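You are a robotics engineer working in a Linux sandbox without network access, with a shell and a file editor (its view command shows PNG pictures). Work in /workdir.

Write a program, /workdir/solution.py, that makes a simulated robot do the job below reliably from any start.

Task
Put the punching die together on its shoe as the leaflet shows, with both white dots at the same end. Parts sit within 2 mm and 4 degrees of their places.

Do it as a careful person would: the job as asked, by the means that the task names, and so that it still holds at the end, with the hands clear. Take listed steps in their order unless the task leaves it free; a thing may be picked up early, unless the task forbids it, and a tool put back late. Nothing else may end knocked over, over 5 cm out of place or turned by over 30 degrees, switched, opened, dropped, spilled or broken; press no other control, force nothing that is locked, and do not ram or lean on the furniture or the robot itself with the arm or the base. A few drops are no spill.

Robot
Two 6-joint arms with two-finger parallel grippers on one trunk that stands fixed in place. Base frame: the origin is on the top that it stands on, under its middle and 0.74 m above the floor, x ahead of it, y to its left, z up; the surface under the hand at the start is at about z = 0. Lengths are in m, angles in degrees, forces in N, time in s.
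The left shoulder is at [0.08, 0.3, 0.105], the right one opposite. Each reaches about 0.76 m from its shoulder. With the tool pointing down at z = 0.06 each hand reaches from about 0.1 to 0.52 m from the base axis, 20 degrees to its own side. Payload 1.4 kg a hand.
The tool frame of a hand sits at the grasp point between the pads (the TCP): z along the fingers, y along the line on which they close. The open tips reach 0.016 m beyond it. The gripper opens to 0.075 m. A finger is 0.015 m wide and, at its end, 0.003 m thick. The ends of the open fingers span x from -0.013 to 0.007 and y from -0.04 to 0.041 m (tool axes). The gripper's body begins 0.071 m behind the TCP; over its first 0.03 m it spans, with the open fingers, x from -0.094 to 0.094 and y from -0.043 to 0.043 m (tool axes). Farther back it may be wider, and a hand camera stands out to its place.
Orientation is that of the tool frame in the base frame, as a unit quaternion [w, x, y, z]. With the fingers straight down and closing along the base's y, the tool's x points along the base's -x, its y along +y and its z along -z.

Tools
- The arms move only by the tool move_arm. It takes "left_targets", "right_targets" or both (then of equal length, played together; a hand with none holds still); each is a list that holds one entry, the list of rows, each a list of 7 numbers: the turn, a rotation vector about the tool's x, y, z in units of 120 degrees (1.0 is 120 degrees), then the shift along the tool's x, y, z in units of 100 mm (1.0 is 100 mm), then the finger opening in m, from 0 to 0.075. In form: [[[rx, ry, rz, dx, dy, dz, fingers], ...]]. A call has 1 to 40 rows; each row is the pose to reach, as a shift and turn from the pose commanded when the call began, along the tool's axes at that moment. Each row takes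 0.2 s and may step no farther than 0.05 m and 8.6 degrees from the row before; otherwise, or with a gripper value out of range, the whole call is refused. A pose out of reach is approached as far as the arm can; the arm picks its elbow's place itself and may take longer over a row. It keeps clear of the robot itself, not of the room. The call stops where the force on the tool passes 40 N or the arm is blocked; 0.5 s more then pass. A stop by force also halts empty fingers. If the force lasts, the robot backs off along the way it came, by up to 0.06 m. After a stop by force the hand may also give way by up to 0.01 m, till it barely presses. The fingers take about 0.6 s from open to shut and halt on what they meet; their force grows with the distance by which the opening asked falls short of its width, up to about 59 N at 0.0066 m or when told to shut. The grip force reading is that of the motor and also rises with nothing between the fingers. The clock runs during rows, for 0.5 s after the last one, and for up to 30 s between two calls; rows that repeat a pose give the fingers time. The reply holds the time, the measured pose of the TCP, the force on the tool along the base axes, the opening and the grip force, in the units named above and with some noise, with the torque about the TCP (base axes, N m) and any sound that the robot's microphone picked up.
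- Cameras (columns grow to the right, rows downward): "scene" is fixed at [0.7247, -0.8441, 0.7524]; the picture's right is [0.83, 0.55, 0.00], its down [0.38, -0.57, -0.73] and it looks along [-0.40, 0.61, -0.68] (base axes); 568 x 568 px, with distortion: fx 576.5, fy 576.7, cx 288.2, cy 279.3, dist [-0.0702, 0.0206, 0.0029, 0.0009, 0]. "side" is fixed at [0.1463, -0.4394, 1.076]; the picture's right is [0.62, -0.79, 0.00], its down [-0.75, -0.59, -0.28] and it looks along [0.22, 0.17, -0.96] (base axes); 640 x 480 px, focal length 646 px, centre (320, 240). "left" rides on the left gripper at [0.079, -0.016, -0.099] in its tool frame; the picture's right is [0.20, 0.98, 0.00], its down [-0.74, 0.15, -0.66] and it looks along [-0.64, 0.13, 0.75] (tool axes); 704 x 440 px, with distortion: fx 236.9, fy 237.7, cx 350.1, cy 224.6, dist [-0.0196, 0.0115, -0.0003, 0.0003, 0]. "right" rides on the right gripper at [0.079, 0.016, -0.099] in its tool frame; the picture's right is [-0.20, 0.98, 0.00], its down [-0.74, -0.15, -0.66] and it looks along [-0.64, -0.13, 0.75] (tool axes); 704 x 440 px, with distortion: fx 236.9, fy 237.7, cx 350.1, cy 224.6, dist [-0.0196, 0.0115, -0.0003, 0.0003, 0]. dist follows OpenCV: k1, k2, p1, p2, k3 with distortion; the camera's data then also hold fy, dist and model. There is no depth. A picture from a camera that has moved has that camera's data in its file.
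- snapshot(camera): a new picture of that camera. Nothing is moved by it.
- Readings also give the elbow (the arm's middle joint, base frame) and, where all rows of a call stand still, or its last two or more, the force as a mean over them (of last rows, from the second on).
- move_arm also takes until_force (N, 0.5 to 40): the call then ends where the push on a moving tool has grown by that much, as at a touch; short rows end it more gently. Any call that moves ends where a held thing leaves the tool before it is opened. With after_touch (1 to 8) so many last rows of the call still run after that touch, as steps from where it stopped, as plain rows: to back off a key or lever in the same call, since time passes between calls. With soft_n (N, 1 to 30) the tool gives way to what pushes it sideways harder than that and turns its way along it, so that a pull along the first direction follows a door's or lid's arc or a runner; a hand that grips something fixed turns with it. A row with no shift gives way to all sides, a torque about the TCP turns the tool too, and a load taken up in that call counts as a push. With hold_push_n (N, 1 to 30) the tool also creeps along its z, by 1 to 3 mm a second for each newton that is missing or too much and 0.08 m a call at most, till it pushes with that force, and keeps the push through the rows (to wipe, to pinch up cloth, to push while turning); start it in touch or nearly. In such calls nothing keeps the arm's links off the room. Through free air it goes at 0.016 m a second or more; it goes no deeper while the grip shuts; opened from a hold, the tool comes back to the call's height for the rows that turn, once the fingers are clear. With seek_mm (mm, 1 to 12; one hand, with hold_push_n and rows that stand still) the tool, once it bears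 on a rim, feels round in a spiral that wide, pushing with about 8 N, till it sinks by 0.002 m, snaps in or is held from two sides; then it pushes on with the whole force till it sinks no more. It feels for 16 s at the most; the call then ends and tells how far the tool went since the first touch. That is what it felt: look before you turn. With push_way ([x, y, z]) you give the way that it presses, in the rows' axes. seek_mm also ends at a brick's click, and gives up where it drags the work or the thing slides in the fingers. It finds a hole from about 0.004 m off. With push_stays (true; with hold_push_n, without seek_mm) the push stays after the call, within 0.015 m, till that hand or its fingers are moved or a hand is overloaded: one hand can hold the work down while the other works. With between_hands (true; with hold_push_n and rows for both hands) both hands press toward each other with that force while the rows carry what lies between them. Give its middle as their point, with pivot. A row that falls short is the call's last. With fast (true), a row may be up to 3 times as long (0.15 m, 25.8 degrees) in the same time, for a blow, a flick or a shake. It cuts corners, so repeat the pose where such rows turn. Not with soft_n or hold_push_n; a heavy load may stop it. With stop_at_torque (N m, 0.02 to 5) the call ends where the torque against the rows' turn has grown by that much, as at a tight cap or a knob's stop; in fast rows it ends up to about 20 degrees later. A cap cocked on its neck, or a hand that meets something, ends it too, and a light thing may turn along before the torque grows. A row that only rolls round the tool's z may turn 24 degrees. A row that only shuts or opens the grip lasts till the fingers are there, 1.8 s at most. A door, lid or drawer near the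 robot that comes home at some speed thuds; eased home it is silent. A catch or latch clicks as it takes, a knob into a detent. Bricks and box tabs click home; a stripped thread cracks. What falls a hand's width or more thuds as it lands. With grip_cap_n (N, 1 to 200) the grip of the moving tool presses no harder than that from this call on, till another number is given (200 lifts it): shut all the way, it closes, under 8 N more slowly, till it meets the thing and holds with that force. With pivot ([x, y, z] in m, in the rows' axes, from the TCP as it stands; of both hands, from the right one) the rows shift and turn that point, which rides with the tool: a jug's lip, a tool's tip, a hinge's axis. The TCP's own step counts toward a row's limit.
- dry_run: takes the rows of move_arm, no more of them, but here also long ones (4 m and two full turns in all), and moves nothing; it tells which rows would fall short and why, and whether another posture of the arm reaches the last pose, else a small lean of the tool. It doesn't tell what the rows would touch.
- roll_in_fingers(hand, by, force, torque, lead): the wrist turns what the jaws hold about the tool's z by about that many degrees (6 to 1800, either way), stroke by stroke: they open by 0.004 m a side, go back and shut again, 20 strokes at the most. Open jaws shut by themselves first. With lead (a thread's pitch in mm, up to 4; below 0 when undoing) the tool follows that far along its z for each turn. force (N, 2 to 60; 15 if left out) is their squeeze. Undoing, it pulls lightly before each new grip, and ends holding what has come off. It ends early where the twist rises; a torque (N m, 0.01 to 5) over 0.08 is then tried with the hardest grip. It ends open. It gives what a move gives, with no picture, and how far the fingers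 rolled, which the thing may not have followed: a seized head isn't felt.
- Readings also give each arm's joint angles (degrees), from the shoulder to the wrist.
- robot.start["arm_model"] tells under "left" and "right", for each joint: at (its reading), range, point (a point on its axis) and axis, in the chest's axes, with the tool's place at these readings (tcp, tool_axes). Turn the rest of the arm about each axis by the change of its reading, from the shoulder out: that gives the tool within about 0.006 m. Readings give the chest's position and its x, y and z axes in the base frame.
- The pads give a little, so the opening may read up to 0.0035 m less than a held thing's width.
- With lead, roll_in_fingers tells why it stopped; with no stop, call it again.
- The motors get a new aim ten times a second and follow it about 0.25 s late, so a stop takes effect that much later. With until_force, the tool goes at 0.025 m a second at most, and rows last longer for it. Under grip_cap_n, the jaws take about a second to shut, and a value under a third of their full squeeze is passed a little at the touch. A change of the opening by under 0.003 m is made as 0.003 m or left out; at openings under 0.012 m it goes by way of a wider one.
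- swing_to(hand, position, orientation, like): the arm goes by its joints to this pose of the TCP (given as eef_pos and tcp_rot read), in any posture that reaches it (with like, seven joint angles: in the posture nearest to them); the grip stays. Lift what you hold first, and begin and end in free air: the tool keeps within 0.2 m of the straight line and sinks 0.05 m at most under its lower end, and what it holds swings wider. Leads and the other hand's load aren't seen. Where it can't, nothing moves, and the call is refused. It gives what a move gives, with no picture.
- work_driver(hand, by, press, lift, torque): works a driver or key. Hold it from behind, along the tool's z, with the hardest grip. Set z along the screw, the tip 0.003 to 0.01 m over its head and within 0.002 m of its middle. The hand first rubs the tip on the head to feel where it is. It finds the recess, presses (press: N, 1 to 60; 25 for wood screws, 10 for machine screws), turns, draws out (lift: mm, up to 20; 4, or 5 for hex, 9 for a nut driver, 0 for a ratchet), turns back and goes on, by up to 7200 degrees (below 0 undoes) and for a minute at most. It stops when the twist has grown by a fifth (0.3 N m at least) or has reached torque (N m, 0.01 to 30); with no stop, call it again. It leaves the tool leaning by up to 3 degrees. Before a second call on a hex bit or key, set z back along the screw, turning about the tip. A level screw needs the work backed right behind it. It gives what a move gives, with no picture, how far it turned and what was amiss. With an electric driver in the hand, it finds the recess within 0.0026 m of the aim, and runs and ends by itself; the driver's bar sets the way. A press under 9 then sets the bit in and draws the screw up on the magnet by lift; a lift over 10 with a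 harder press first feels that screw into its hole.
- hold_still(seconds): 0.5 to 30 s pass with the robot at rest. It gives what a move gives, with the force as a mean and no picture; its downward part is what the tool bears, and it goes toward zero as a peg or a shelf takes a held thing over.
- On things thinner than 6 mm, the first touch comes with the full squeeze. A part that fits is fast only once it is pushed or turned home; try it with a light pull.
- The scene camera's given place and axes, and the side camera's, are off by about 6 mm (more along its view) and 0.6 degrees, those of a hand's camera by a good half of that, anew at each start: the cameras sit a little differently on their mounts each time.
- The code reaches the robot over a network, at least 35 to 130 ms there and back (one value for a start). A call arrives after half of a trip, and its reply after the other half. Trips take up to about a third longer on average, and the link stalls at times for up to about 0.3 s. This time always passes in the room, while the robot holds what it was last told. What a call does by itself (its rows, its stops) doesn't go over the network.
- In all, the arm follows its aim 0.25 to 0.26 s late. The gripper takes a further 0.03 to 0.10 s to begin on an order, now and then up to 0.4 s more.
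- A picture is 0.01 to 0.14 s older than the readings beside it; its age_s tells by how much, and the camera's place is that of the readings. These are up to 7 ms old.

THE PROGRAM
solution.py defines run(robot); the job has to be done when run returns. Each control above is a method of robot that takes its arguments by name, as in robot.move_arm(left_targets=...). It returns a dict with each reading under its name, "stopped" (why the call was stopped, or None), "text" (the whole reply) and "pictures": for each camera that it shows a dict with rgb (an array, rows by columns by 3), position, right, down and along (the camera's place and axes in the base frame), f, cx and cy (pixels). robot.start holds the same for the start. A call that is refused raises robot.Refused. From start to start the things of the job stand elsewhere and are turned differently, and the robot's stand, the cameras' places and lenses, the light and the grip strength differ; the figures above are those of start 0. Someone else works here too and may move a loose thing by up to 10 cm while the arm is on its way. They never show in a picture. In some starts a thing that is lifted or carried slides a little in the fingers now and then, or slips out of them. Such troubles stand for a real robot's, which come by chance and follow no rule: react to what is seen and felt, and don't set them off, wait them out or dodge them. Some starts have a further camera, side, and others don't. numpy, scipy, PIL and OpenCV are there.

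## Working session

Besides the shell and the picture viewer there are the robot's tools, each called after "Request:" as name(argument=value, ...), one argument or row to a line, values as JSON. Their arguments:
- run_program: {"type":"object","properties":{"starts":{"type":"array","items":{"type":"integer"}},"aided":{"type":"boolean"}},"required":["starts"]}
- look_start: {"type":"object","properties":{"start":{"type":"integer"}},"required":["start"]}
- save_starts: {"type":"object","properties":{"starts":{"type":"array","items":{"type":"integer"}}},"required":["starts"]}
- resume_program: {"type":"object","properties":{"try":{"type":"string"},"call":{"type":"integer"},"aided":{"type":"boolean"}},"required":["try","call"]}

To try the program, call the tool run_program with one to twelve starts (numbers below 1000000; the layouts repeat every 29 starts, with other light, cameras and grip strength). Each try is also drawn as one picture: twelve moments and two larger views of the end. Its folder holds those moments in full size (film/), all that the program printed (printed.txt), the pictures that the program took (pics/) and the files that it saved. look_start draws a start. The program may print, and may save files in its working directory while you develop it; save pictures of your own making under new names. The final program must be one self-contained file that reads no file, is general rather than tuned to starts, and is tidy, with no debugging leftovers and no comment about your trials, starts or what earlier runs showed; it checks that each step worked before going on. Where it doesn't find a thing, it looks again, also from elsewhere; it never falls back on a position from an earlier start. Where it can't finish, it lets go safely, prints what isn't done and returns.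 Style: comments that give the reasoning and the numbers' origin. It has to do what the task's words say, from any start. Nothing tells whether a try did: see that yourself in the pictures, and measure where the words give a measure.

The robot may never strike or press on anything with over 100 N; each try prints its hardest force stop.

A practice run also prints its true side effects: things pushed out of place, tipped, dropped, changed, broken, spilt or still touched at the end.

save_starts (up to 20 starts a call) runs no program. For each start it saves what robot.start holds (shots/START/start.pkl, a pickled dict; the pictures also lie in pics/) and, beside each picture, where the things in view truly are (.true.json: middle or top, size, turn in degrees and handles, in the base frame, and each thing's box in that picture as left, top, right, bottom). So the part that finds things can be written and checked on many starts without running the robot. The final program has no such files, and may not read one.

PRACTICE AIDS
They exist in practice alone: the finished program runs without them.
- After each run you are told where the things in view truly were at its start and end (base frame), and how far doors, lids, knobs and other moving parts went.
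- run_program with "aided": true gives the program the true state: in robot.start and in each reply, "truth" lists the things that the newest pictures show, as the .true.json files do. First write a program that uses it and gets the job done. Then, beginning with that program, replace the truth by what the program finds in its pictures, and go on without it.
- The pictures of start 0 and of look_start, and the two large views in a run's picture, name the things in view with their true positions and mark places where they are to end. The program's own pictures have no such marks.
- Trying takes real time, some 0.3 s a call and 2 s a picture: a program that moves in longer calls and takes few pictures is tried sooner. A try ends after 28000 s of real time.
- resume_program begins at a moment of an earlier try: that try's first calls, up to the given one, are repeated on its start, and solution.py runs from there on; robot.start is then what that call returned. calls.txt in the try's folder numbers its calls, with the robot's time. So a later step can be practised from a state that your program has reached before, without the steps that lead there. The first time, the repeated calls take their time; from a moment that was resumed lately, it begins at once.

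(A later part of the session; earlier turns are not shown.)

```bash
cd /workdir; ls; cat src/10_basics.py src/20_solids.py
```

```text
dev
lay.py
pics
runs
shots
solution.py
src
start0
tr.py
v
import itertools

import cv2
import numpy as np
from scipy.spatial import ConvexHull
from scipy.spatial.transform import Rotation

MM = 1e-3
DEG = np.pi / 180
UP = np.array([0.0, 0.0, 1.0])


# ---------------------------------------------------------------------------
# Poses: 4 x 4 matrices. Most helpers also take stacks of them.
# ---------------------------------------------------------------------------

def shift(x, y=0.0, z=0.0):
    """A pure translation, from three numbers or from a stack of points."""
    p = np.array([x, y, z]) if np.ndim(x) == 0 else np.asarray(x)
    pose = np.zeros(p.shape[:-1] + (4, 4)) + np.eye(4)
    pose[..., :3, 3] = p
    return pose


def spin(axis, angle):
    """A pure turn about coordinate axis 0, 1 or 2."""
    i, j = (axis + 1) % 3, (axis + 2) % 3
    pose = np.zeros(np.shape(angle) + (4, 4)) + np.eye(4)
    pose[..., i, i] = pose[..., j, j] = np.cos(angle)
    pose[..., j, i] = np.sin(angle)
    pose[..., i, j] = -np.sin(angle)
    return pose


def twist(x):
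    """The pose given by a rotation vector x[:3] and a shift x[3:]."""
    x = np.asarray(x, float)
    pose = shift(x[..., 3:])
    pose[..., :3, :3] = Rotation.from_rotvec(x[..., :3]).as_matrix()
    return pose


def untwist(pose):
    return np.concatenate([Rotation.from_matrix(pose[..., :3, :3]).as_rotvec(), pose[..., :3, 3]], -1)


def inverse(pose):
    out = np.zeros_like(pose) + np.eye(4)
    out[..., :3, :3] = np.swapaxes(pose[..., :3, :3], -1, -2)
    out[..., :3, 3:] = -out[..., :3, :3] @ pose[..., :3, 3:]
    return out


def apply(pose, points):
    """Points (n x 3, or one point) carried by a pose or by each pose of a stack."""
    points = np.asarray(points, float)
    moved = points @ np.swapaxes(pose[..., :3, :3], -1, -2)
    return moved + (pose[..., :3, 3] if points.ndim == 1 else pose[..., None, :3, 3])


def standing(x, y, yaw=0.0, z=0.0):
    return shift(x, y, z) @ spin(2, yaw)


def yaw_of(pose):
    return np.arctan2(pose[..., 1, 0], pose[..., 0, 0])


def lean_of(pose):
    return np.arccos(np.clip(pose[..., 2, 2], -1, 1))


def wrap(angle):
    return (angle + np.pi) % (2 * np.pi) - np.pi


def norm(v):
    return np.linalg.norm(v, axis=-1)


def unit(v):
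    return v / np.maximum(norm(v), 1e-12)[..., None]


# ---------------------------------------------------------------------------
# Arm kinematics. Lengths and limits are those of robot.start["arm_model"];
# the left arm is the right one's mirror image in its readings only.
# ---------------------------------------------------------------------------

SIDE = {"right": 1, "left": -1}
JOINT_AXES = (2, 1, 1, 1, 0, 2)
JOINT_STEPS = np.array([[0, 0, 0], [0.02, 0, 0], [0, 0, 0.264], [-0.06, 0, 0.245], [0, 0, 0.0739], [0, 0, 0]])
WRIST_TO_TCP = np.array([0.044, 0, 0.1664])
ELBOW_BEND = np.arctan2(0.06, 0.245)


def arm_base(hand):
    return np.array([0.06, -0.3 * SIDE[hand], 0.105])


def link_poses(hand, q):
    pose, poses = shift(arm_base(hand)), []
    for j, axis in enumerate(JOINT_AXES):
        pose = pose @ shift(JOINT_STEPS[j]) @ spin(axis, q[..., j])
        poses.append(pose)
    return poses


def forward(hand, q):
    return link_poses(hand, q)[5] @ shift(WRIST_TO_TCP)


def joints_for(hand, tool):
    """Closed-form inverse kinematics, elbow up; NaN where the pose is out of reach."""
    wrist = apply(tool, -WRIST_TO_TCP) - arm_base(hand)
    q1 = np.arctan2(wrist[..., 1], wrist[..., 0])
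    m = spin(2, -q1) @ tool
    pitch = np.arctan2(m[..., 0, 2], m[..., 2, 2]) % (2 * np.pi)
    q5 = -np.arcsin(np.clip(m[..., 1, 2], -1, 1))
    q6 = np.arctan2(m[..., 1, 0], m[..., 1, 1])
    upper, fore, last = norm(JOINT_STEPS[2:5])
    r = norm(wrist[..., :2]) - JOINT_STEPS[1, 0] - last * np.sin(pitch)
    z = wrist[..., 2] - last * np.cos(pitch)
    cosine = (r * r + z * z - upper ** 2 - fore ** 2) / (2 * upper * fore)
    bend = np.arccos(np.where(abs(cosine) < 1, cosine, np.nan))
    q2 = np.arctan2(r, z) - np.arctan2(fore * np.sin(bend), upper + fore * cosine)
    q3 = bend + ELBOW_BEND
    return np.stack([q1, q2, q3, pitch - q2 - q3, q5, q6], -1)


def jacobian(hand, q):
    """Turn and shift of the TCP (base axes) for each joint's unit turn."""
    links = link_poses(hand, q)
    tcp = apply(links[5], WRIST_TO_TCP)
    axes = np.array([link[:3, axis] for link, axis in zip(links, JOINT_AXES)])
    return np.hstack([axes, np.cross(axes, tcp - np.array([link[:3, 3] for link in links]))]).T


def tool_pose(point, heading, pitch):
    """The tool at a point with its jaws level, fingers leaning by pitch toward the heading."""
    return shift(np.asarray(point, float)) @ spin(2, heading) @ spin(1, np.pi - pitch)


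# ---------------------------------------------------------------------------
# Solids: convex bodies that give edges to look for, hide other edges and
# have to be kept clear of.
# ---------------------------------------------------------------------------

class Solid:
    def __init__(self, points, planes=None):
        self.points = np.array(points, float)
        if planes is None:
            planes = np.unique(ConvexHull(self.points).equations.round(6), axis=0)
        self.planes = planes
        self.centre = (self.points.min(0) + self.points.max(0)) / 2
        self.radius = norm(self.points - self.centre).max()

    def distance(self, points):
        """Signed distance; beside an edge or corner it errs on the short side."""
        return (points @ self.planes[:, :3].T + self.planes[:, 3]).max(-1)

    def hides(self, eye, points, grow):
        """Whether the body, grown by that much, lies between the eye and each point."""
        start = eye @ self.planes[:, :3].T + self.planes[:, 3] - grow
        rate = (points - eye) @ self.planes[:, :3].T
        t = -start / np.where(abs(rate) < 1e-12, 1e-12, rate)
        enter = np.where(rate < 0, t, 0).max(1)
        leave = np.where(rate < 0, 1, t).min(1)
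        return enter < np.minimum(leave, 1)

    def edges(self, eye):
        """The outline as seen from the eye: start and end points of its pieces."""
        ahead = unit(self.centre - eye)
        across = unit(np.cross(ahead, np.eye(3)[np.argmin(abs(ahead))]))
        rays = self.points - eye
        flat = rays @ np.array([across, np.cross(ahead, across)]).T / np.maximum(rays @ ahead, 1e-3)[:, None]
        ring = self.points[cv2.convexHull(flat.astype(np.float32), returnPoints=False)[:, 0]]
        return ring, np.roll(ring, -1, 0)


class Box(Solid):
    def __init__(self, length, width, z0, z1, x=0.0):
        self.low, self.high = np.array([x - length / 2, -width / 2, z0]), np.array([x + length / 2, width / 2, z1])
        super().__init__(list(itertools.product(*zip(self.low, self.high))))

    def distance(self, points):
        out = np.maximum(self.low - points, points - self.high)
        return norm(np.maximum(out, 0)) + np.minimum(out.max(-1), 0)

    def edges(self, eye):
        """Every edge that borders a face turned to the eye."""
        facing = np.where(self.points == self.low, eye < self.low, eye > self.high)
        pairs = [(i, i | bit) for axis, bit in enumerate((4, 2, 1)) for i in range(8)
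                 if not i & bit and np.delete(facing[i], axis).any()]
        return self.points[[i for i, _ in pairs]], self.points[[j for _, j in pairs]]


def circle(radius, z, x=0.0, y=0.0, count=48):
    a = np.arange(count) * 2 * np.pi / count
    return np.c_[x + radius * np.cos(a), y + radius * np.sin(a), np.full(count, z)]


class Cylinder(Solid):
    def __init__(self, diameter, z0, z1, bevel=0.0):
        self.r, self.z0, self.z1 = diameter / 2, z0, z1
        profile = [(self.r - bevel, z0), (self.r, z0 + bevel), (self.r, z1 - bevel), (self.r - bevel, z1)]
        sides = np.c_[circle(1, 0, count=16), np.full(16, -self.r)]
        super().__init__(np.vstack([circle(r, z) for r, z in dict.fromkeys(profile)]),
                         np.vstack([sides, [0, 0, 1, -z1], [0, 0, -1, z0]]))

    def distance(self, points):
        side = norm(points[..., :2]) - self.r
        end = np.maximum(self.z0 - points[..., 2], points[..., 2] - self.z1)
        return np.hypot(np.maximum(side, 0), np.maximum(end, 0)) + np.minimum(np.maximum(side, end), 0)
```

```bash
cd /workdir; cat dev/vis0.py dev/edge0.py dev/fing2.py; cat solution.py; cat tr.py lay.py
```

```text
import sys,pickle,cv2,numpy as np,time
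sys.path.insert(0,'/workdir/dev')
from kin import *
np.set_printoptions(precision=2,suppress=True,linewidth=200)
def twist(x): return pose(Rot.from_rotvec(x[:3]).as_matrix(),x[3:])
def untwist(T): return np.r_[Rot.from_matrix(T[:3,:3]).as_rotvec(),T[:3,3]]
class Pic:
    def __init__(s,p):
        s.p=p;s.rgb=p['rgb'];s.f=np.array([p['f'],p.get('fy',p['f'])]);s.c=np.array([p['cx'],p['cy']])-0.5
        s.d=np.array(p.get('dist',np.zeros(5)),float);s.T=cam_pose(p)
        U,_,V=np.linalg.svd(s.T[:3,:3]);s.T[:3,:3]=U@V;s.T0=s.T.copy()
        s.img=s.rgb.astype(np.float32)
    def proj(s,X,T=None):
        T=s.T if T is None else T
        x=(X-T[:3,3])@T[:3,:3];z=np.maximum(x[...,2],1e-3);a=x[...,0]/z;b=x[...,1]/z;r=a*a+b*b;k1,k2,p1,p2,k3=s.d
        r=np.minimum(r,4);g=1+r*(k1+r*(k2+r*k3))
        return np.stack([a*g+2*p1*a*b+p2*(r+2*a*a),b*g+p1*(r+2*b*b)+2*p2*a*b],-1)*s.f+s.c
    def rays(s,uv):
        K=np.array([[s.f[0],0,s.c[0]],[0,s.f[1],s.c[1]],[0,0,1]])
        n=cv2.undistortPoints(np.asarray(uv,float).reshape(-1,1,2),K,s.d)[:,0];return np.c_[n,np.ones(len(n))]
    def onplane(s,uv,z=0):
        d=s.rays(uv)@s.T[:3,:3].T;return s.T[:3,3]+d*((z-s.T[2,3])/d[:,2])[:,None]
    def sample(s,uv,img=None):
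        uv=uv.astype(np.float32);return cv2.remap(s.img if img is None else img,uv[...,0],uv[...,1],cv2.INTER_LINEAR)
def wood(p):
    l=np.log(cv2.GaussianBlur(p.img,(0,0),1)+4);a=l[...,0]-l[...,1];b=l[...,1]-l[...,2]
    m=(a>.05)&(a<.4)&(b>.15)&(b<.7)
    ma,mb=np.median(a[m]),np.median(b[m])
    return ((abs(a-ma)<.05)&(abs(b-mb)<.11)).astype(np.uint8)
sift=cv2.SIFT_create(1500,contrastThreshold=0.01,edgeThreshold=12)
def feats(p):
    h=p.T[2,3];res=max(h/300,.0006);c=p.T[:3,3]+p.T[:3,2]*[1,1,0]*h*1.0
    n=330;g=np.arange(-n,n)*res
    X=np.stack(np.broadcast_arrays(c[0]+g[:,None],c[1]+g[None],0.),-1);uv=p.proj(X)
    m=p.sample(uv,wood(p).astype(np.float32))>.99
    m&=np.linalg.norm(X-p.T[:3,3],axis=-1)<2.4*h
    g_=np.log(p.sample(uv,p.img.mean(2))+4);mf=m.astype(np.float32)
    hp=(g_-cv2.GaussianBlur(g_*mf,(0,0),12)/(cv2.GaussianBlur(mf,(0,0),12)+1e-6))*mf
    im=np.clip(128+hp*700,0,255).astype(np.uint8)
    k=sift.detect(im,cv2.erode(m.astype(np.uint8),np.ones((11,11))))
    k=list({(round(x.pt[0],1),round(x.pt[1],1)):x for x in k if x.size<14}.values())
    for x in k: x.angle=0
    k,d=sift.compute(im,k)
    if d is None: p.F=None;return im
    pt=np.array([x.pt for x in k])-.25;P=np.c_[c[0]+(pt[:,1]-n)*res,c[1]+(pt[:,0]-n)*res,np.zeros(len(pt))]
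    p.F=(P,np.sqrt(d/d.sum(1,keepdims=True)),p.rays(p.proj(P)),res);return im
def match(a,b):
    if a.F is None or b.F is None: return
    s=a.F[1]@b.F[1].T;dist=np.linalg.norm(a.F[0][:,None,:2]-b.F[0][None,:,:2],axis=2);s[dist>.07]=0
    j=s.argmax(1);o=np.partition(s,-2,1)
    ok=((1-o[:,-1])<.7*(1-o[:,-2]))&(s.argmax(0)[j]==np.arange(len(j)))&(o[:,-1]>.85)
    i=np.nonzero(ok)[0];j=j[i]
    if len(i)<10: return
    H,m=cv2.findHomography(a.F[0][i,:2],b.F[0][j,:2],cv2.RANSAC,1.5*max(a.F[3],b.F[3]))
    if m is None or m.sum()<10: return
    m=m[:,0]>0;return a.F[2][i[m]],b.F[2][j[m]]
def transfer(Ta,Tb,A,B):
    d=np.einsum('nij,nj->ni',Ta[:,:3,:3],A);P=Ta[:,:3,3]-d*(Ta[:,2,3]/d[:,2])[:,None]
    x=np.einsum('nji,nj->ni',Tb[:,:3,:3],P-Tb[:,:3,3]);return (x[:,:2]/x[:,2:]-B[:,:2])*237
def allmatch(P):
    M=[]
    for i in range(len(P)):
        for j in range(i):
            a,b=(i,j) if P[i].T[2,3]<P[j].T[2,3] else (j,i)
            m=match(P[a],P[b])
            if m: M.append((a,b)+m)
    I=np.concatenate([[m[0]]*len(m[2]) for m in M]);J=np.concatenate([[m[1]]*len(m[2]) for m in M])
    return I,J,np.vstack([m[2] for m in M]),np.vstack([m[3] for m in M])
def normal_eq(T,m,fs):
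    import scipy.sparse as sp
    I,J,A,B=m;r=transfer(T[I],T[J],A,B);n=len(r);E=[twist(e*1e-6) for e in np.eye(6)]
    Ja=np.stack([(transfer((T@e)[I],T[J],A,B)-r)*1e6 for e in E]+[(transfer(T[I],(T@e)[J],A,B)-r)*1e6 for e in E],-1)
    w=1/np.sqrt(1+(r**2).sum(1)/fs**2)/.7
    col=np.c_[6*I[:,None]+np.arange(6),6*J[:,None]+np.arange(6)]
    S=sp.csr_matrix(((Ja*w[:,None,None]).ravel(),(np.repeat(np.arange(2*n),12),np.repeat(col,2,0).ravel())),shape=(2*n,6*len(T)))
    return (S.T@S).toarray(),S.T@(r*w[:,None]).ravel(),r
def solve(model,x,sig,m,its=(10,5,2,1,.6,.6,.6,.6)):
    for fs in its:
        T=model(x);H,g,r=normal_eq(T,m,fs);Ti=np.linalg.inv(T)
        D=[]
        for e in np.eye(len(x)):
            d=Ti@model(x+e*1e-6);D.append(np.c_[d[:,2,1],d[:,0,2],d[:,1,0],d[:,:3,3]].ravel()*1e6)
        D=np.array(D).T;A=D.T@H@D+np.diag(sig**-2.)
        x=x-np.linalg.solve(A,D.T@g+x/sig**2)
    return x,np.median(np.linalg.norm(r,axis=1)),np.sqrt(np.diag(np.linalg.inv(A)))
def load(d,h):
    log=[l for l in pickle.load(open(d+'/log.pkl','rb')) if l[0]==h];P=[Pic(l[2]) for l in log]
    Q=np.array([q_of(h,l[1]) for l in log])
    X=np.array([inv(fk(h,q))@p.T for q,p in zip(Q,P)]);Xm=pose(Rot.from_matrix(X[:,:3,:3]).mean().as_matrix(),X[:,:3,3].mean(0))
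    Q=np.array([ik(h,p.T@inv(Xm)) for p in P])
    return log,P,Q,Xm
def grav(q):
    a=q[1]+q[2]+q[3];t4=np.sin(a)*.5;t3=t4+np.sin(q[1]+q[2]-A2);return np.array([t3+np.sin(q[1])*1.2,t3,t4])
if __name__=='__main__':
  for d in sys.argv[1:]:
    h='right';log,P,Q,Xm=load(d,h);t=time.time()
    ims=[feats(p) for p in P];print('feat',time.time()-t,[len(p.F[0]) for p in P][:10]);cv2.imwrite('/workdir/v/a.png',np.hstack([ims[0],ims[3]]))
    m=allmatch(P);print(len(m[0]),time.time()-t)
    def model(x): return np.array([fk(h,q+x[:6]+np.r_[0,x[12:15]*grav(q),0,0])@Xm@twist(x[6:12]) for q in Q])
    dg=np.pi/180;U=np.r_[[dg]*9,[1e-3]*3,[dg]*3]
    x,e,s=solve(model,np.zeros(15),U*np.r_[.01,[3]*5,[.5]*3,4,4,8,1,1,1],m);print(e,x/U,'\n',s/U)
    T=model(x);n=len(T)
    y,e,s=solve(lambda y:np.array([t@twist(v) for t,v in zip(T,y.reshape(-1,6))]),np.zeros(6*n),np.tile(U[6:12]*[1,1,1,3,3,3],n),m,(2,1,.6,.6,.6));print('free',e,(y.reshape(-1,6)/U[6:12]).std(0),np.median(s.reshape(-1,6)/U[6:12],0))
    Tf=np.array([t@twist(v) for t,v in zip(T,y.reshape(-1,6))])
    pickle.dump((T,Tf,x),open(d+'/cal.pkl','wb'))
exec(open('/workdir/src/10_basics.py').read());exec(open('/workdir/src/20_solids.py').read())
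import pickle,sys
from vis0 import Pic
import __main__;__main__.Pic=Pic
sys.path.insert(0,'/workdir');from tr import truth
np.set_printoptions(precision=2,suppress=True,linewidth=200)
def resample(a,b,step):
    L=norm(b-a);cum=np.r_[0,np.cumsum(L)];s=np.arange(step/2,cum[-1],step);i=np.searchsorted(cum,s)-1
    t=unit(b-a)[i];return a[i]+t*(s-cum[i])[:,None],t
CH=np.array([[.33,.34,.33],[1.2,-1.2,0],[0,1,-1]],np.float32)
from scipy.ndimage import gaussian_filter1d
GAM=float(sys.argv[1])
def measure(p,X,t,R,pol=0):
    uv=p.proj(X);d=unit(p.proj(X+t*1e-4)-uv);n=np.c_[d[:,1],-d[:,0]]
    s=np.arange(-R-2,R+2.01,.5)
    g=uv[:,None,None]+n[:,None,None]*s[None,:,None,None]+d[:,None,None]*np.array([-1,0,1])[None,None,:,None]
    if not hasattr(p,'lin'): p.lin=(p.img/255)**GAM
    v=p.sample(g.reshape(len(X),-1,2),p.lin).reshape(len(X),-1,3,3).mean(2)
    lev=v.mean(1,keepdims=True)+.003;v=(v*255/GAM*lev**(1/GAM-1))@CH.T
    dv=gaussian_filter1d(v,1.2,axis=1,order=1)*2;m=norm(dv)
    sc=m*np.exp(-.5*(s/R)**2);pk=np.zeros_like(m,bool);pk[:,4:-4]=((m[:,1:-1]>=m[:,:-2])&(m[:,1:-1]>m[:,2:]))[:,3:-3]
    k=np.argmax(sc*pk,1);i=np.arange(len(X));k=np.clip(k,1,len(s)-2);a,b,c=m[i,k-1],m[i,k],m[i,k+1]
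    off=s[k]+.5*.5*(a-c)/np.minimum(a-2*b+c,-1e-6)
    return uv+n*off[:,None],n,b*pk[i,k]
def best_shift(p,X,t,R):
    if not hasattr(p,'gx'):
        v=cv2.GaussianBlur(p.img@CH.T,(0,0),.8);p.gx=cv2.Sobel(v,-1,1,0,scale=1/8);p.gy=cv2.Sobel(v,-1,0,1,scale=1/8)
    uv=p.proj(X);d=unit(p.proj(X+t*1e-4)-uv);n=np.c_[d[:,1],-d[:,0]].astype(np.float32)
    S=np.array([(a,b) for a in range(-R,R+1) for b in range(-R,R+1)]);g=uv[None]+S[:,None]
    gx,gy=p.sample(g,p.gx),p.sample(g,p.gy)
    m=norm(gx*n[:,:1]+gy*n[:,1:]);m2=norm(gx*n[:,1:]-gy*n[:,:1]);sc=((m-m2)/(m+m2+5)).mean(1)
    return S[sc.argmax()],sc.max()
from vis0 import *
def tip(p,lin,u0):
    x0,y0=int(u0[0]-22),int(u0[1]-22);g=cv2.resize(lin[y0:y0+70,x0:x0+44],None,fx=4,fy=4,interpolation=cv2.INTER_CUBIC)
    bg=np.median(g[:40]);fg=np.percentile(g[-60:],10)
    if bg<3*fg: return
    n,lab=cv2.connectedComponents((g<(bg+fg)/2).astype(np.uint8));k=np.bincount(lab[-8:][lab[-8:]>0]).argmax();ys,xs=np.nonzero(lab==k)
    top=ys.min()
    if top<4 or (ys==top+12).sum()>36: return
    return np.array([x0+(xs[ys<top+6].mean()+.5)/4-.5,y0+top/4-.5])
R={'left':[],'right':[]}
for s in list(range(31))+[40,58]:
    d=pickle.load(open(f'../shots/{s}/start.pkl','rb'))
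    for h in R:
        p=Pic(d['pictures'][h]);m=d['arm_model'][h];T=pose(np.array(m['tool_axes']).T,np.array(m['tcp'])+[0,0,.105]);X=inv(T)@p.T;lin=((p.img/255)**2.2).mean(2)
        u=[tip(p,lin,p.proj(np.array([.003,y,.016]),X)) for y in(-.039,.039)]
        if u[0] is None or u[1] is None: continue
        r=p.rays(u)@X[:3,:3].T;l=np.linalg.lstsq(np.c_[-r[0],r[1]],[0,.078,0],rcond=None)[0];c=X[:3,3]+(r[0]*l[0]+r[1]*l[1])/2
        R[h].append(np.r_[c,X[:3,3],r[1]*l[1]-r[0]*l[0]]*1e3)
for h in R: a=np.array(R[h]);print(h,len(a),np.median(a,0),a.std(0))
import sys; sys.path.insert(0,'/workdir/dev')
from kin import *
import pickle
def run(robot):
    log=[]
    cmd={h:read_pose(h,robot.start) for h in SIDE};W={h:.075 for h in SIDE}
    def goq(h,q,extra=5):
        q0=ik(h,cmd[h]);n=int(np.ceil(max(abs(q-q0).sum()/np.radians(8),1)))
        P=[fk(h,q0+(q-q0)*i/n) for i in range(1,n+1)]+[fk(h,q)]*extra
        while P:
            rr=[]
            for T in P[:15]:
                D=inv(cmd[h])@T;rr.append(list(Rot.from_matrix(D[:3,:3]).as_rotvec(degrees=True)/120)+list(D[:3,3]*10)+[W[h]])
            r=robot.move_arm(**{h+'_targets':[rr]},fast=True);cmd[h]=P[:15][-1];P=P[15:]
            if r['stopped']: print(r['stopped'])
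        print(h,np.degrees(q_of(h,r)-q).round(1))
        return r
    def shot(h,r,cam=None):
        p=robot.snapshot(camera=cam or h)['pictures'][cam or h]
        log.append((cam or h,{k:v for k,v in r.items() if k not in('text','truth')},p,cmd[h].copy()))
    for h in ('left','right'):
        s=SIDE[h]
        for q in ([0,-15,88,85,0,0],[35,-15,88,85,0,0],[70,-15,88,85,0,0],[60,-10,85,80,-30,60],[30,-10,85,80,-30,60],[30,-10,85,80,30,-60],[0,-10,85,80,30,-60],[0,-20,110,80,0,0]):
            q=np.radians(q)*[s,1,1,1,s,s]
            shot(h,goq(h,q))
        for w in (.04,.02,0,.075):
            W[h]=w;shot(h,goq(h,q,5))
        shot(h,goq(h,q,1),'scene')
    h='right'
    for p,yaw,t in (([.47,-.20,.09],20,0),([.50,-.25,.08],60,0),([.40,-.41,.06],-30,-5),([.45,-.30,.075],10,-5),([.46,-.45,.06],-20,-5),([.40,-.53,.075],-40,-5),([.40,-.40,.17],0,15),([.33,-.12,.17],50,15),([.38,-.03,.07],45,0),([.33,-.12,.17],50,15),([.21,-.04,.17],110,20),([.25,-.08,.17],90,20)):
        q=ik(h,tool(p,yaw,t))
        if q is None or abs(q[3])>1.53: print('no',p,q);continue
        shot(h,goq(h,q))
    pickle.dump(log,open('log.pkl','wb'))
import json,glob,sys
def truth(s):
    out={}
    for f in sorted(glob.glob(f'/workdir/shots/{s}/pics/*.true.json')):
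        for t in json.load(open(f))['things']:
            k=(t['name'],tuple(t['centre']))
            out[k]={a:b for a,b in t.items() if a!='box'}
    return sorted(out.values(),key=lambda t:t['name'])
if __name__=='__main__':
    for s in sys.argv[1:]:
        print('start',s)
        for t in truth(s): print('  ',t)
from tr import truth
import numpy as np, cv2, pickle
S=420
def draw(s):
    im=np.full((int(1.05*S),int(1.5*S),3),255,np.uint8)
    def P(x,y): return (int((0.75-y)*S),int((0.95-x)*S))
    for sy in (1,-1):
        cv2.circle(im,P(0.06,0.3*sy),8,(0,0,0),-1)
        cv2.circle(im,P(0.06,0.3*sy),int(.5*S),(200,200,200),1)
        cv2.circle(im,P(0.06,0.3*sy),int(.6*S),(220,220,255),1)
        cv2.circle(im,P(0.06,0.3*sy),int(.15*S),(200,200,200),1)
    cv2.circle(im,P(0,0),int(.05*S),(0,0,0),1)
    col={'die shoe':(40,40,40),'guide pillar':(0,160,0),'large die button':(128,128,128),'small die button':(128,128,128),'large punch':(0,0,0),'small punch':(0,0,0),'leaflet':(200,0,200),'red die spring':(0,0,255),'yellow die spring':(0,200,220),'spacer collar':(0,100,200),'stripper plate':(255,0,0),'top plate':(150,150,150)}
    for t in truth(s):
        c=np.array(t['centre'][:2]);a=np.radians(t['yaw']);u=np.array([np.cos(a),np.sin(a)]);v=np.array([-u[1],u[0]])
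        L,W=t['size'][:2]
        k=col.get(t['name'],(0,200,200))
        if L==W: cv2.circle(im,P(*c),int(L/2*S),k,-1)
        else:
            cv2.polylines(im,[np.array([P(*(c+i*u*L/2+j*v*W/2)) for i,j in((1,1),(1,-1),(-1,-1),(-1,1))])],True,k,2)
            cv2.circle(im,P(*(c+u*L*.4)),3,k,-1)
    d=pickle.load(open(f'shots/{s}/start.pkl','rb'))
    for h in('left','right'): cv2.drawMarker(im,P(*d[h+'_eef_pos'][:2]),(0,0,255))
    cv2.putText(im,str(s),(5,25),0,0.8,(0,0,0),2)
    cv2.rectangle(im,(0,0),(im.shape[1]-1,im.shape[0]-1),(0,0,0))
    return im
for k in (0,15):
    ims=[draw(min(s,28)) for s in range(k,k+15)]
    cv2.imwrite(f'v/lay{k}.png',np.vstack([np.hstack(ims[i*3:i*3+3]) for i in range(5)]))
for s in range(29):
    T=truth(s); d=pickle.load(open(f'shots/{s}/start.pkl','rb'))
    print(s,len(T),[ (t['name'],t['size']) for t in T if t['name'] in('die shoe','stripper plate')],d['pictures']['scene']['position'],d['left_eef_pos'],d['right_eef_pos'],d['chest position'], set(t['foot_top_z'][0] for t in T))
```

View /workdir/start0/pics/000_scene.png

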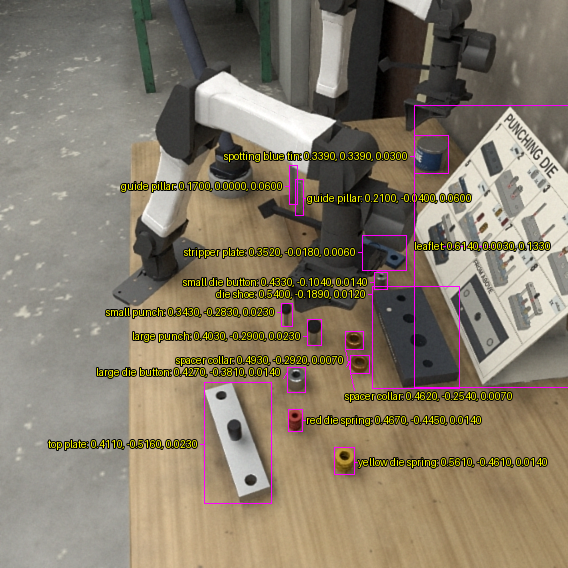

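```bash
cd /workdir; python3 -c "
import cv2
a=cv2.imread('v/lay0.png');b=cv2.imread('v/lay15.png');print(a.shape)
cv2.imwrite('v/a.png',cv2.resize(a,None,fx=.7,fy=.7,interpolation=cv2.INTER_AREA));cv2.imwrite('v/b.png',cv2.resize(b,None,fx=.7,fy=.7,interpolation=cv2.INTER_AREA))"; python3 tr.py 0; cat dev/kin.py
```

```text
(2205, 1890, 3)
start 0
   {'name': 'die shoe', 'centre': [0.54, -0.189, 0.012], 'size': [0.196, 0.09, 0.024], 'yaw': -48.0, 'tilt': 0, 'foot_top_z': [0.0, 0.024]}
   {'name': 'guide pillar', 'centre': [0.17, 0.0, 0.06], 'size': [0.016, 0.016, 0.112], 'yaw': -45.0, 'tilt': 0, 'foot_top_z': [0.004, 0.116]}
   {'name': 'guide pillar', 'centre': [0.21, -0.04, 0.06], 'size': [0.016, 0.016, 0.112], 'yaw': -45.0, 'tilt': 0, 'foot_top_z': [0.004, 0.116]}
   {'name': 'large die button', 'centre': [0.427, -0.381, 0.014], 'size': [0.027, 0.027, 0.028], 'yaw': 85.0, 'tilt': 0, 'foot_top_z': [0.0, 0.028]}
   {'name': 'large punch', 'centre': [0.403, -0.29, 0.023], 'size': [0.024, 0.024, 0.046], 'yaw': -77.0, 'tilt': 0, 'foot_top_z': [0.0, 0.046]}
   {'name': 'leaflet', 'centre': [0.614, 0.003, 0.133], 'size': [0.42, 0.193, 0.265], 'yaw': -49.0, 'tilt': 0, 'foot_top_z': [0.0, 0.265]}
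   {'name': 'red die spring', 'centre': [0.467, -0.445, 0.014], 'size': [0.019, 0.019, 0.028], 'yaw': -73.0, 'tilt': 0, 'foot_top_z': [0.0, 0.028]}
   {'name': 'small die button', 'centre': [0.433, -0.104, 0.014], 'size': [0.021, 0.021, 0.028], 'yaw': 80.0, 'tilt': 0, 'foot_top_z': [0.0, 0.028]}
   {'name': 'small punch', 'centre': [0.343, -0.283, 0.023], 'size': [0.018, 0.018, 0.046], 'yaw': -146.0, 'tilt': 0, 'foot_top_z': [0.0, 0.046]}
   {'name': 'spacer collar', 'centre': [0.493, -0.292, 0.007], 'size': [0.027, 0.027, 0.014], 'yaw': -57.0, 'tilt': 0, 'foot_top_z': [0.0, 0.014]}
   {'name': 'spacer collar', 'centre': [0.462, -0.254, 0.007], 'size': [0.027, 0.027, 0.014], 'yaw': 63.0, 'tilt': 0, 'foot_top_z': [0.0, 0.014]}
   {'name': 'spotting blue tin', 'centre': [0.339, 0.339, 0.03], 'size': [0.07, 0.07, 0.06], 'yaw': -45.0, 'tilt': 0, 'foot_top_z': [0.0, 0.06]}
   {'name': 'stripper plate', 'centre': [0.352, -0.018, 0.006], 'size': [0.18, 0.036, 0.011], 'yaw': -7.0, 'tilt': 0, 'foot_top_z': [0.0, 0.011]}
   {'name': 'top plate', 'centre': [0.411, -0.516, 0.023], 'size': [0.184, 0.044, 0.046], 'yaw': 144.0, 'tilt': 0, 'foot_top_z': [0.0, 0.046]}
   {'name': 'yellow die spring', 'centre': [0.561, -0.461, 0.014], 'size': [0.025, 0.025, 0.028], 'yaw': 54.0, 'tilt': 0, 'foot_top_z': [0.0, 0.028]}
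import numpy as np
from scipy.spatial.transform import Rotation as Rot
SIDE={'right':1,'left':-1}
def rx(a): c,s=np.cos(a),np.sin(a); return np.array([[1,0,0],[0,c,-s],[0,s,c]])
def ry(a): c,s=np.cos(a),np.sin(a); return np.array([[c,0,s],[0,1,0],[-s,0,c]])
def rz(a): c,s=np.cos(a),np.sin(a); return np.array([[c,-s,0],[s,c,0],[0,0,1]])
def pose(R=np.eye(3),p=(0,0,0)):
    T=np.eye(4);T[:3,:3]=R;T[:3,3]=p;return T
def inv(T): return pose(T[:3,:3].T,-T[:3,:3].T@T[:3,3])
L1=0.264;L2=np.hypot(.245,.06);A2=np.arctan2(.06,.245);L3=0.0739;TC=np.array([0.044,0,0.1664])
def fk(h,q):
    # q: radians, physical sense (q1 about +z, q5 about tool x from 0, q6 about tool z)
    p=np.array([0.06,-0.3*SIDE[h],0.105]);R=rz(q[0]);p=p+R@[0.02,0,0]
    R=R@ry(q[1]);p=p+R@[0,0,L1]
    R=R@ry(q[2]);p=p+R@[-0.06,0,0.245]
    R=R@ry(q[3]);p=p+R@[0,0,L3]
    R=R@rx(q[4])@rz(q[5]);return pose(R,p+R@TC)
def q_of(h,r):
    a=np.array(r[h+'_joint angles']);s=SIDE[h]
    return np.radians([a[0]*s,a[1],a[3],a[4],(a[5]-90)*s,a[6]*s])
def ik(h,T):
    R=T[:3,:3];C=T[:3,3]-R@TC-[0.06,-0.3*SIDE[h],0.105]
    q1=np.arctan2(C[1],C[0]);M=rz(-q1)@R
    a=np.arctan2(M[0,2],M[2,2])%(2*np.pi);b=-np.arcsin(M[1,2]);c=np.arctan2(M[1,0],M[1,1])
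    r=np.hypot(C[0],C[1])-0.02-L3*np.sin(a);z=C[2]-L3*np.cos(a)
    k=(r*r+z*z-L1**2-L2**2)/(2*L1*L2)
    if abs(k)>1: return None
    e=np.arccos(k);q2=np.arctan2(r,z)-np.arctan2(L2*np.sin(e),L1+L2*k);q3=e+A2
    return np.array([q1,q2,q3,a-q2-q3,b,c])
def read_pose(h,r):
    q=r[h+'_tcp_rot'];return pose(Rot.from_quat(list(q[1:])+[q[0]]).as_matrix(),r[h+'_eef_pos'])
def tool(p,yaw,tilt):
    return pose(rz(np.radians(yaw))@ry(np.radians(180-tilt)),p)
def rows(T0,T1,w,step=0.03,turn=6):
    D=inv(T0)@T1;v=Rot.from_matrix(D[:3,:3]).as_rotvec(degrees=True)
    n=int(max(1,np.ceil(np.linalg.norm(D[:3,3])/step),np.ceil(np.linalg.norm(v)/turn)))
    return [list(v*i/n/120)+list(D[:3,3]*i/n*10)+[w] for i in range(1,n+1)]
def cam_pose(p): return pose(np.array([p['right'],p['down'],p['along']]).T,p['position'])
```

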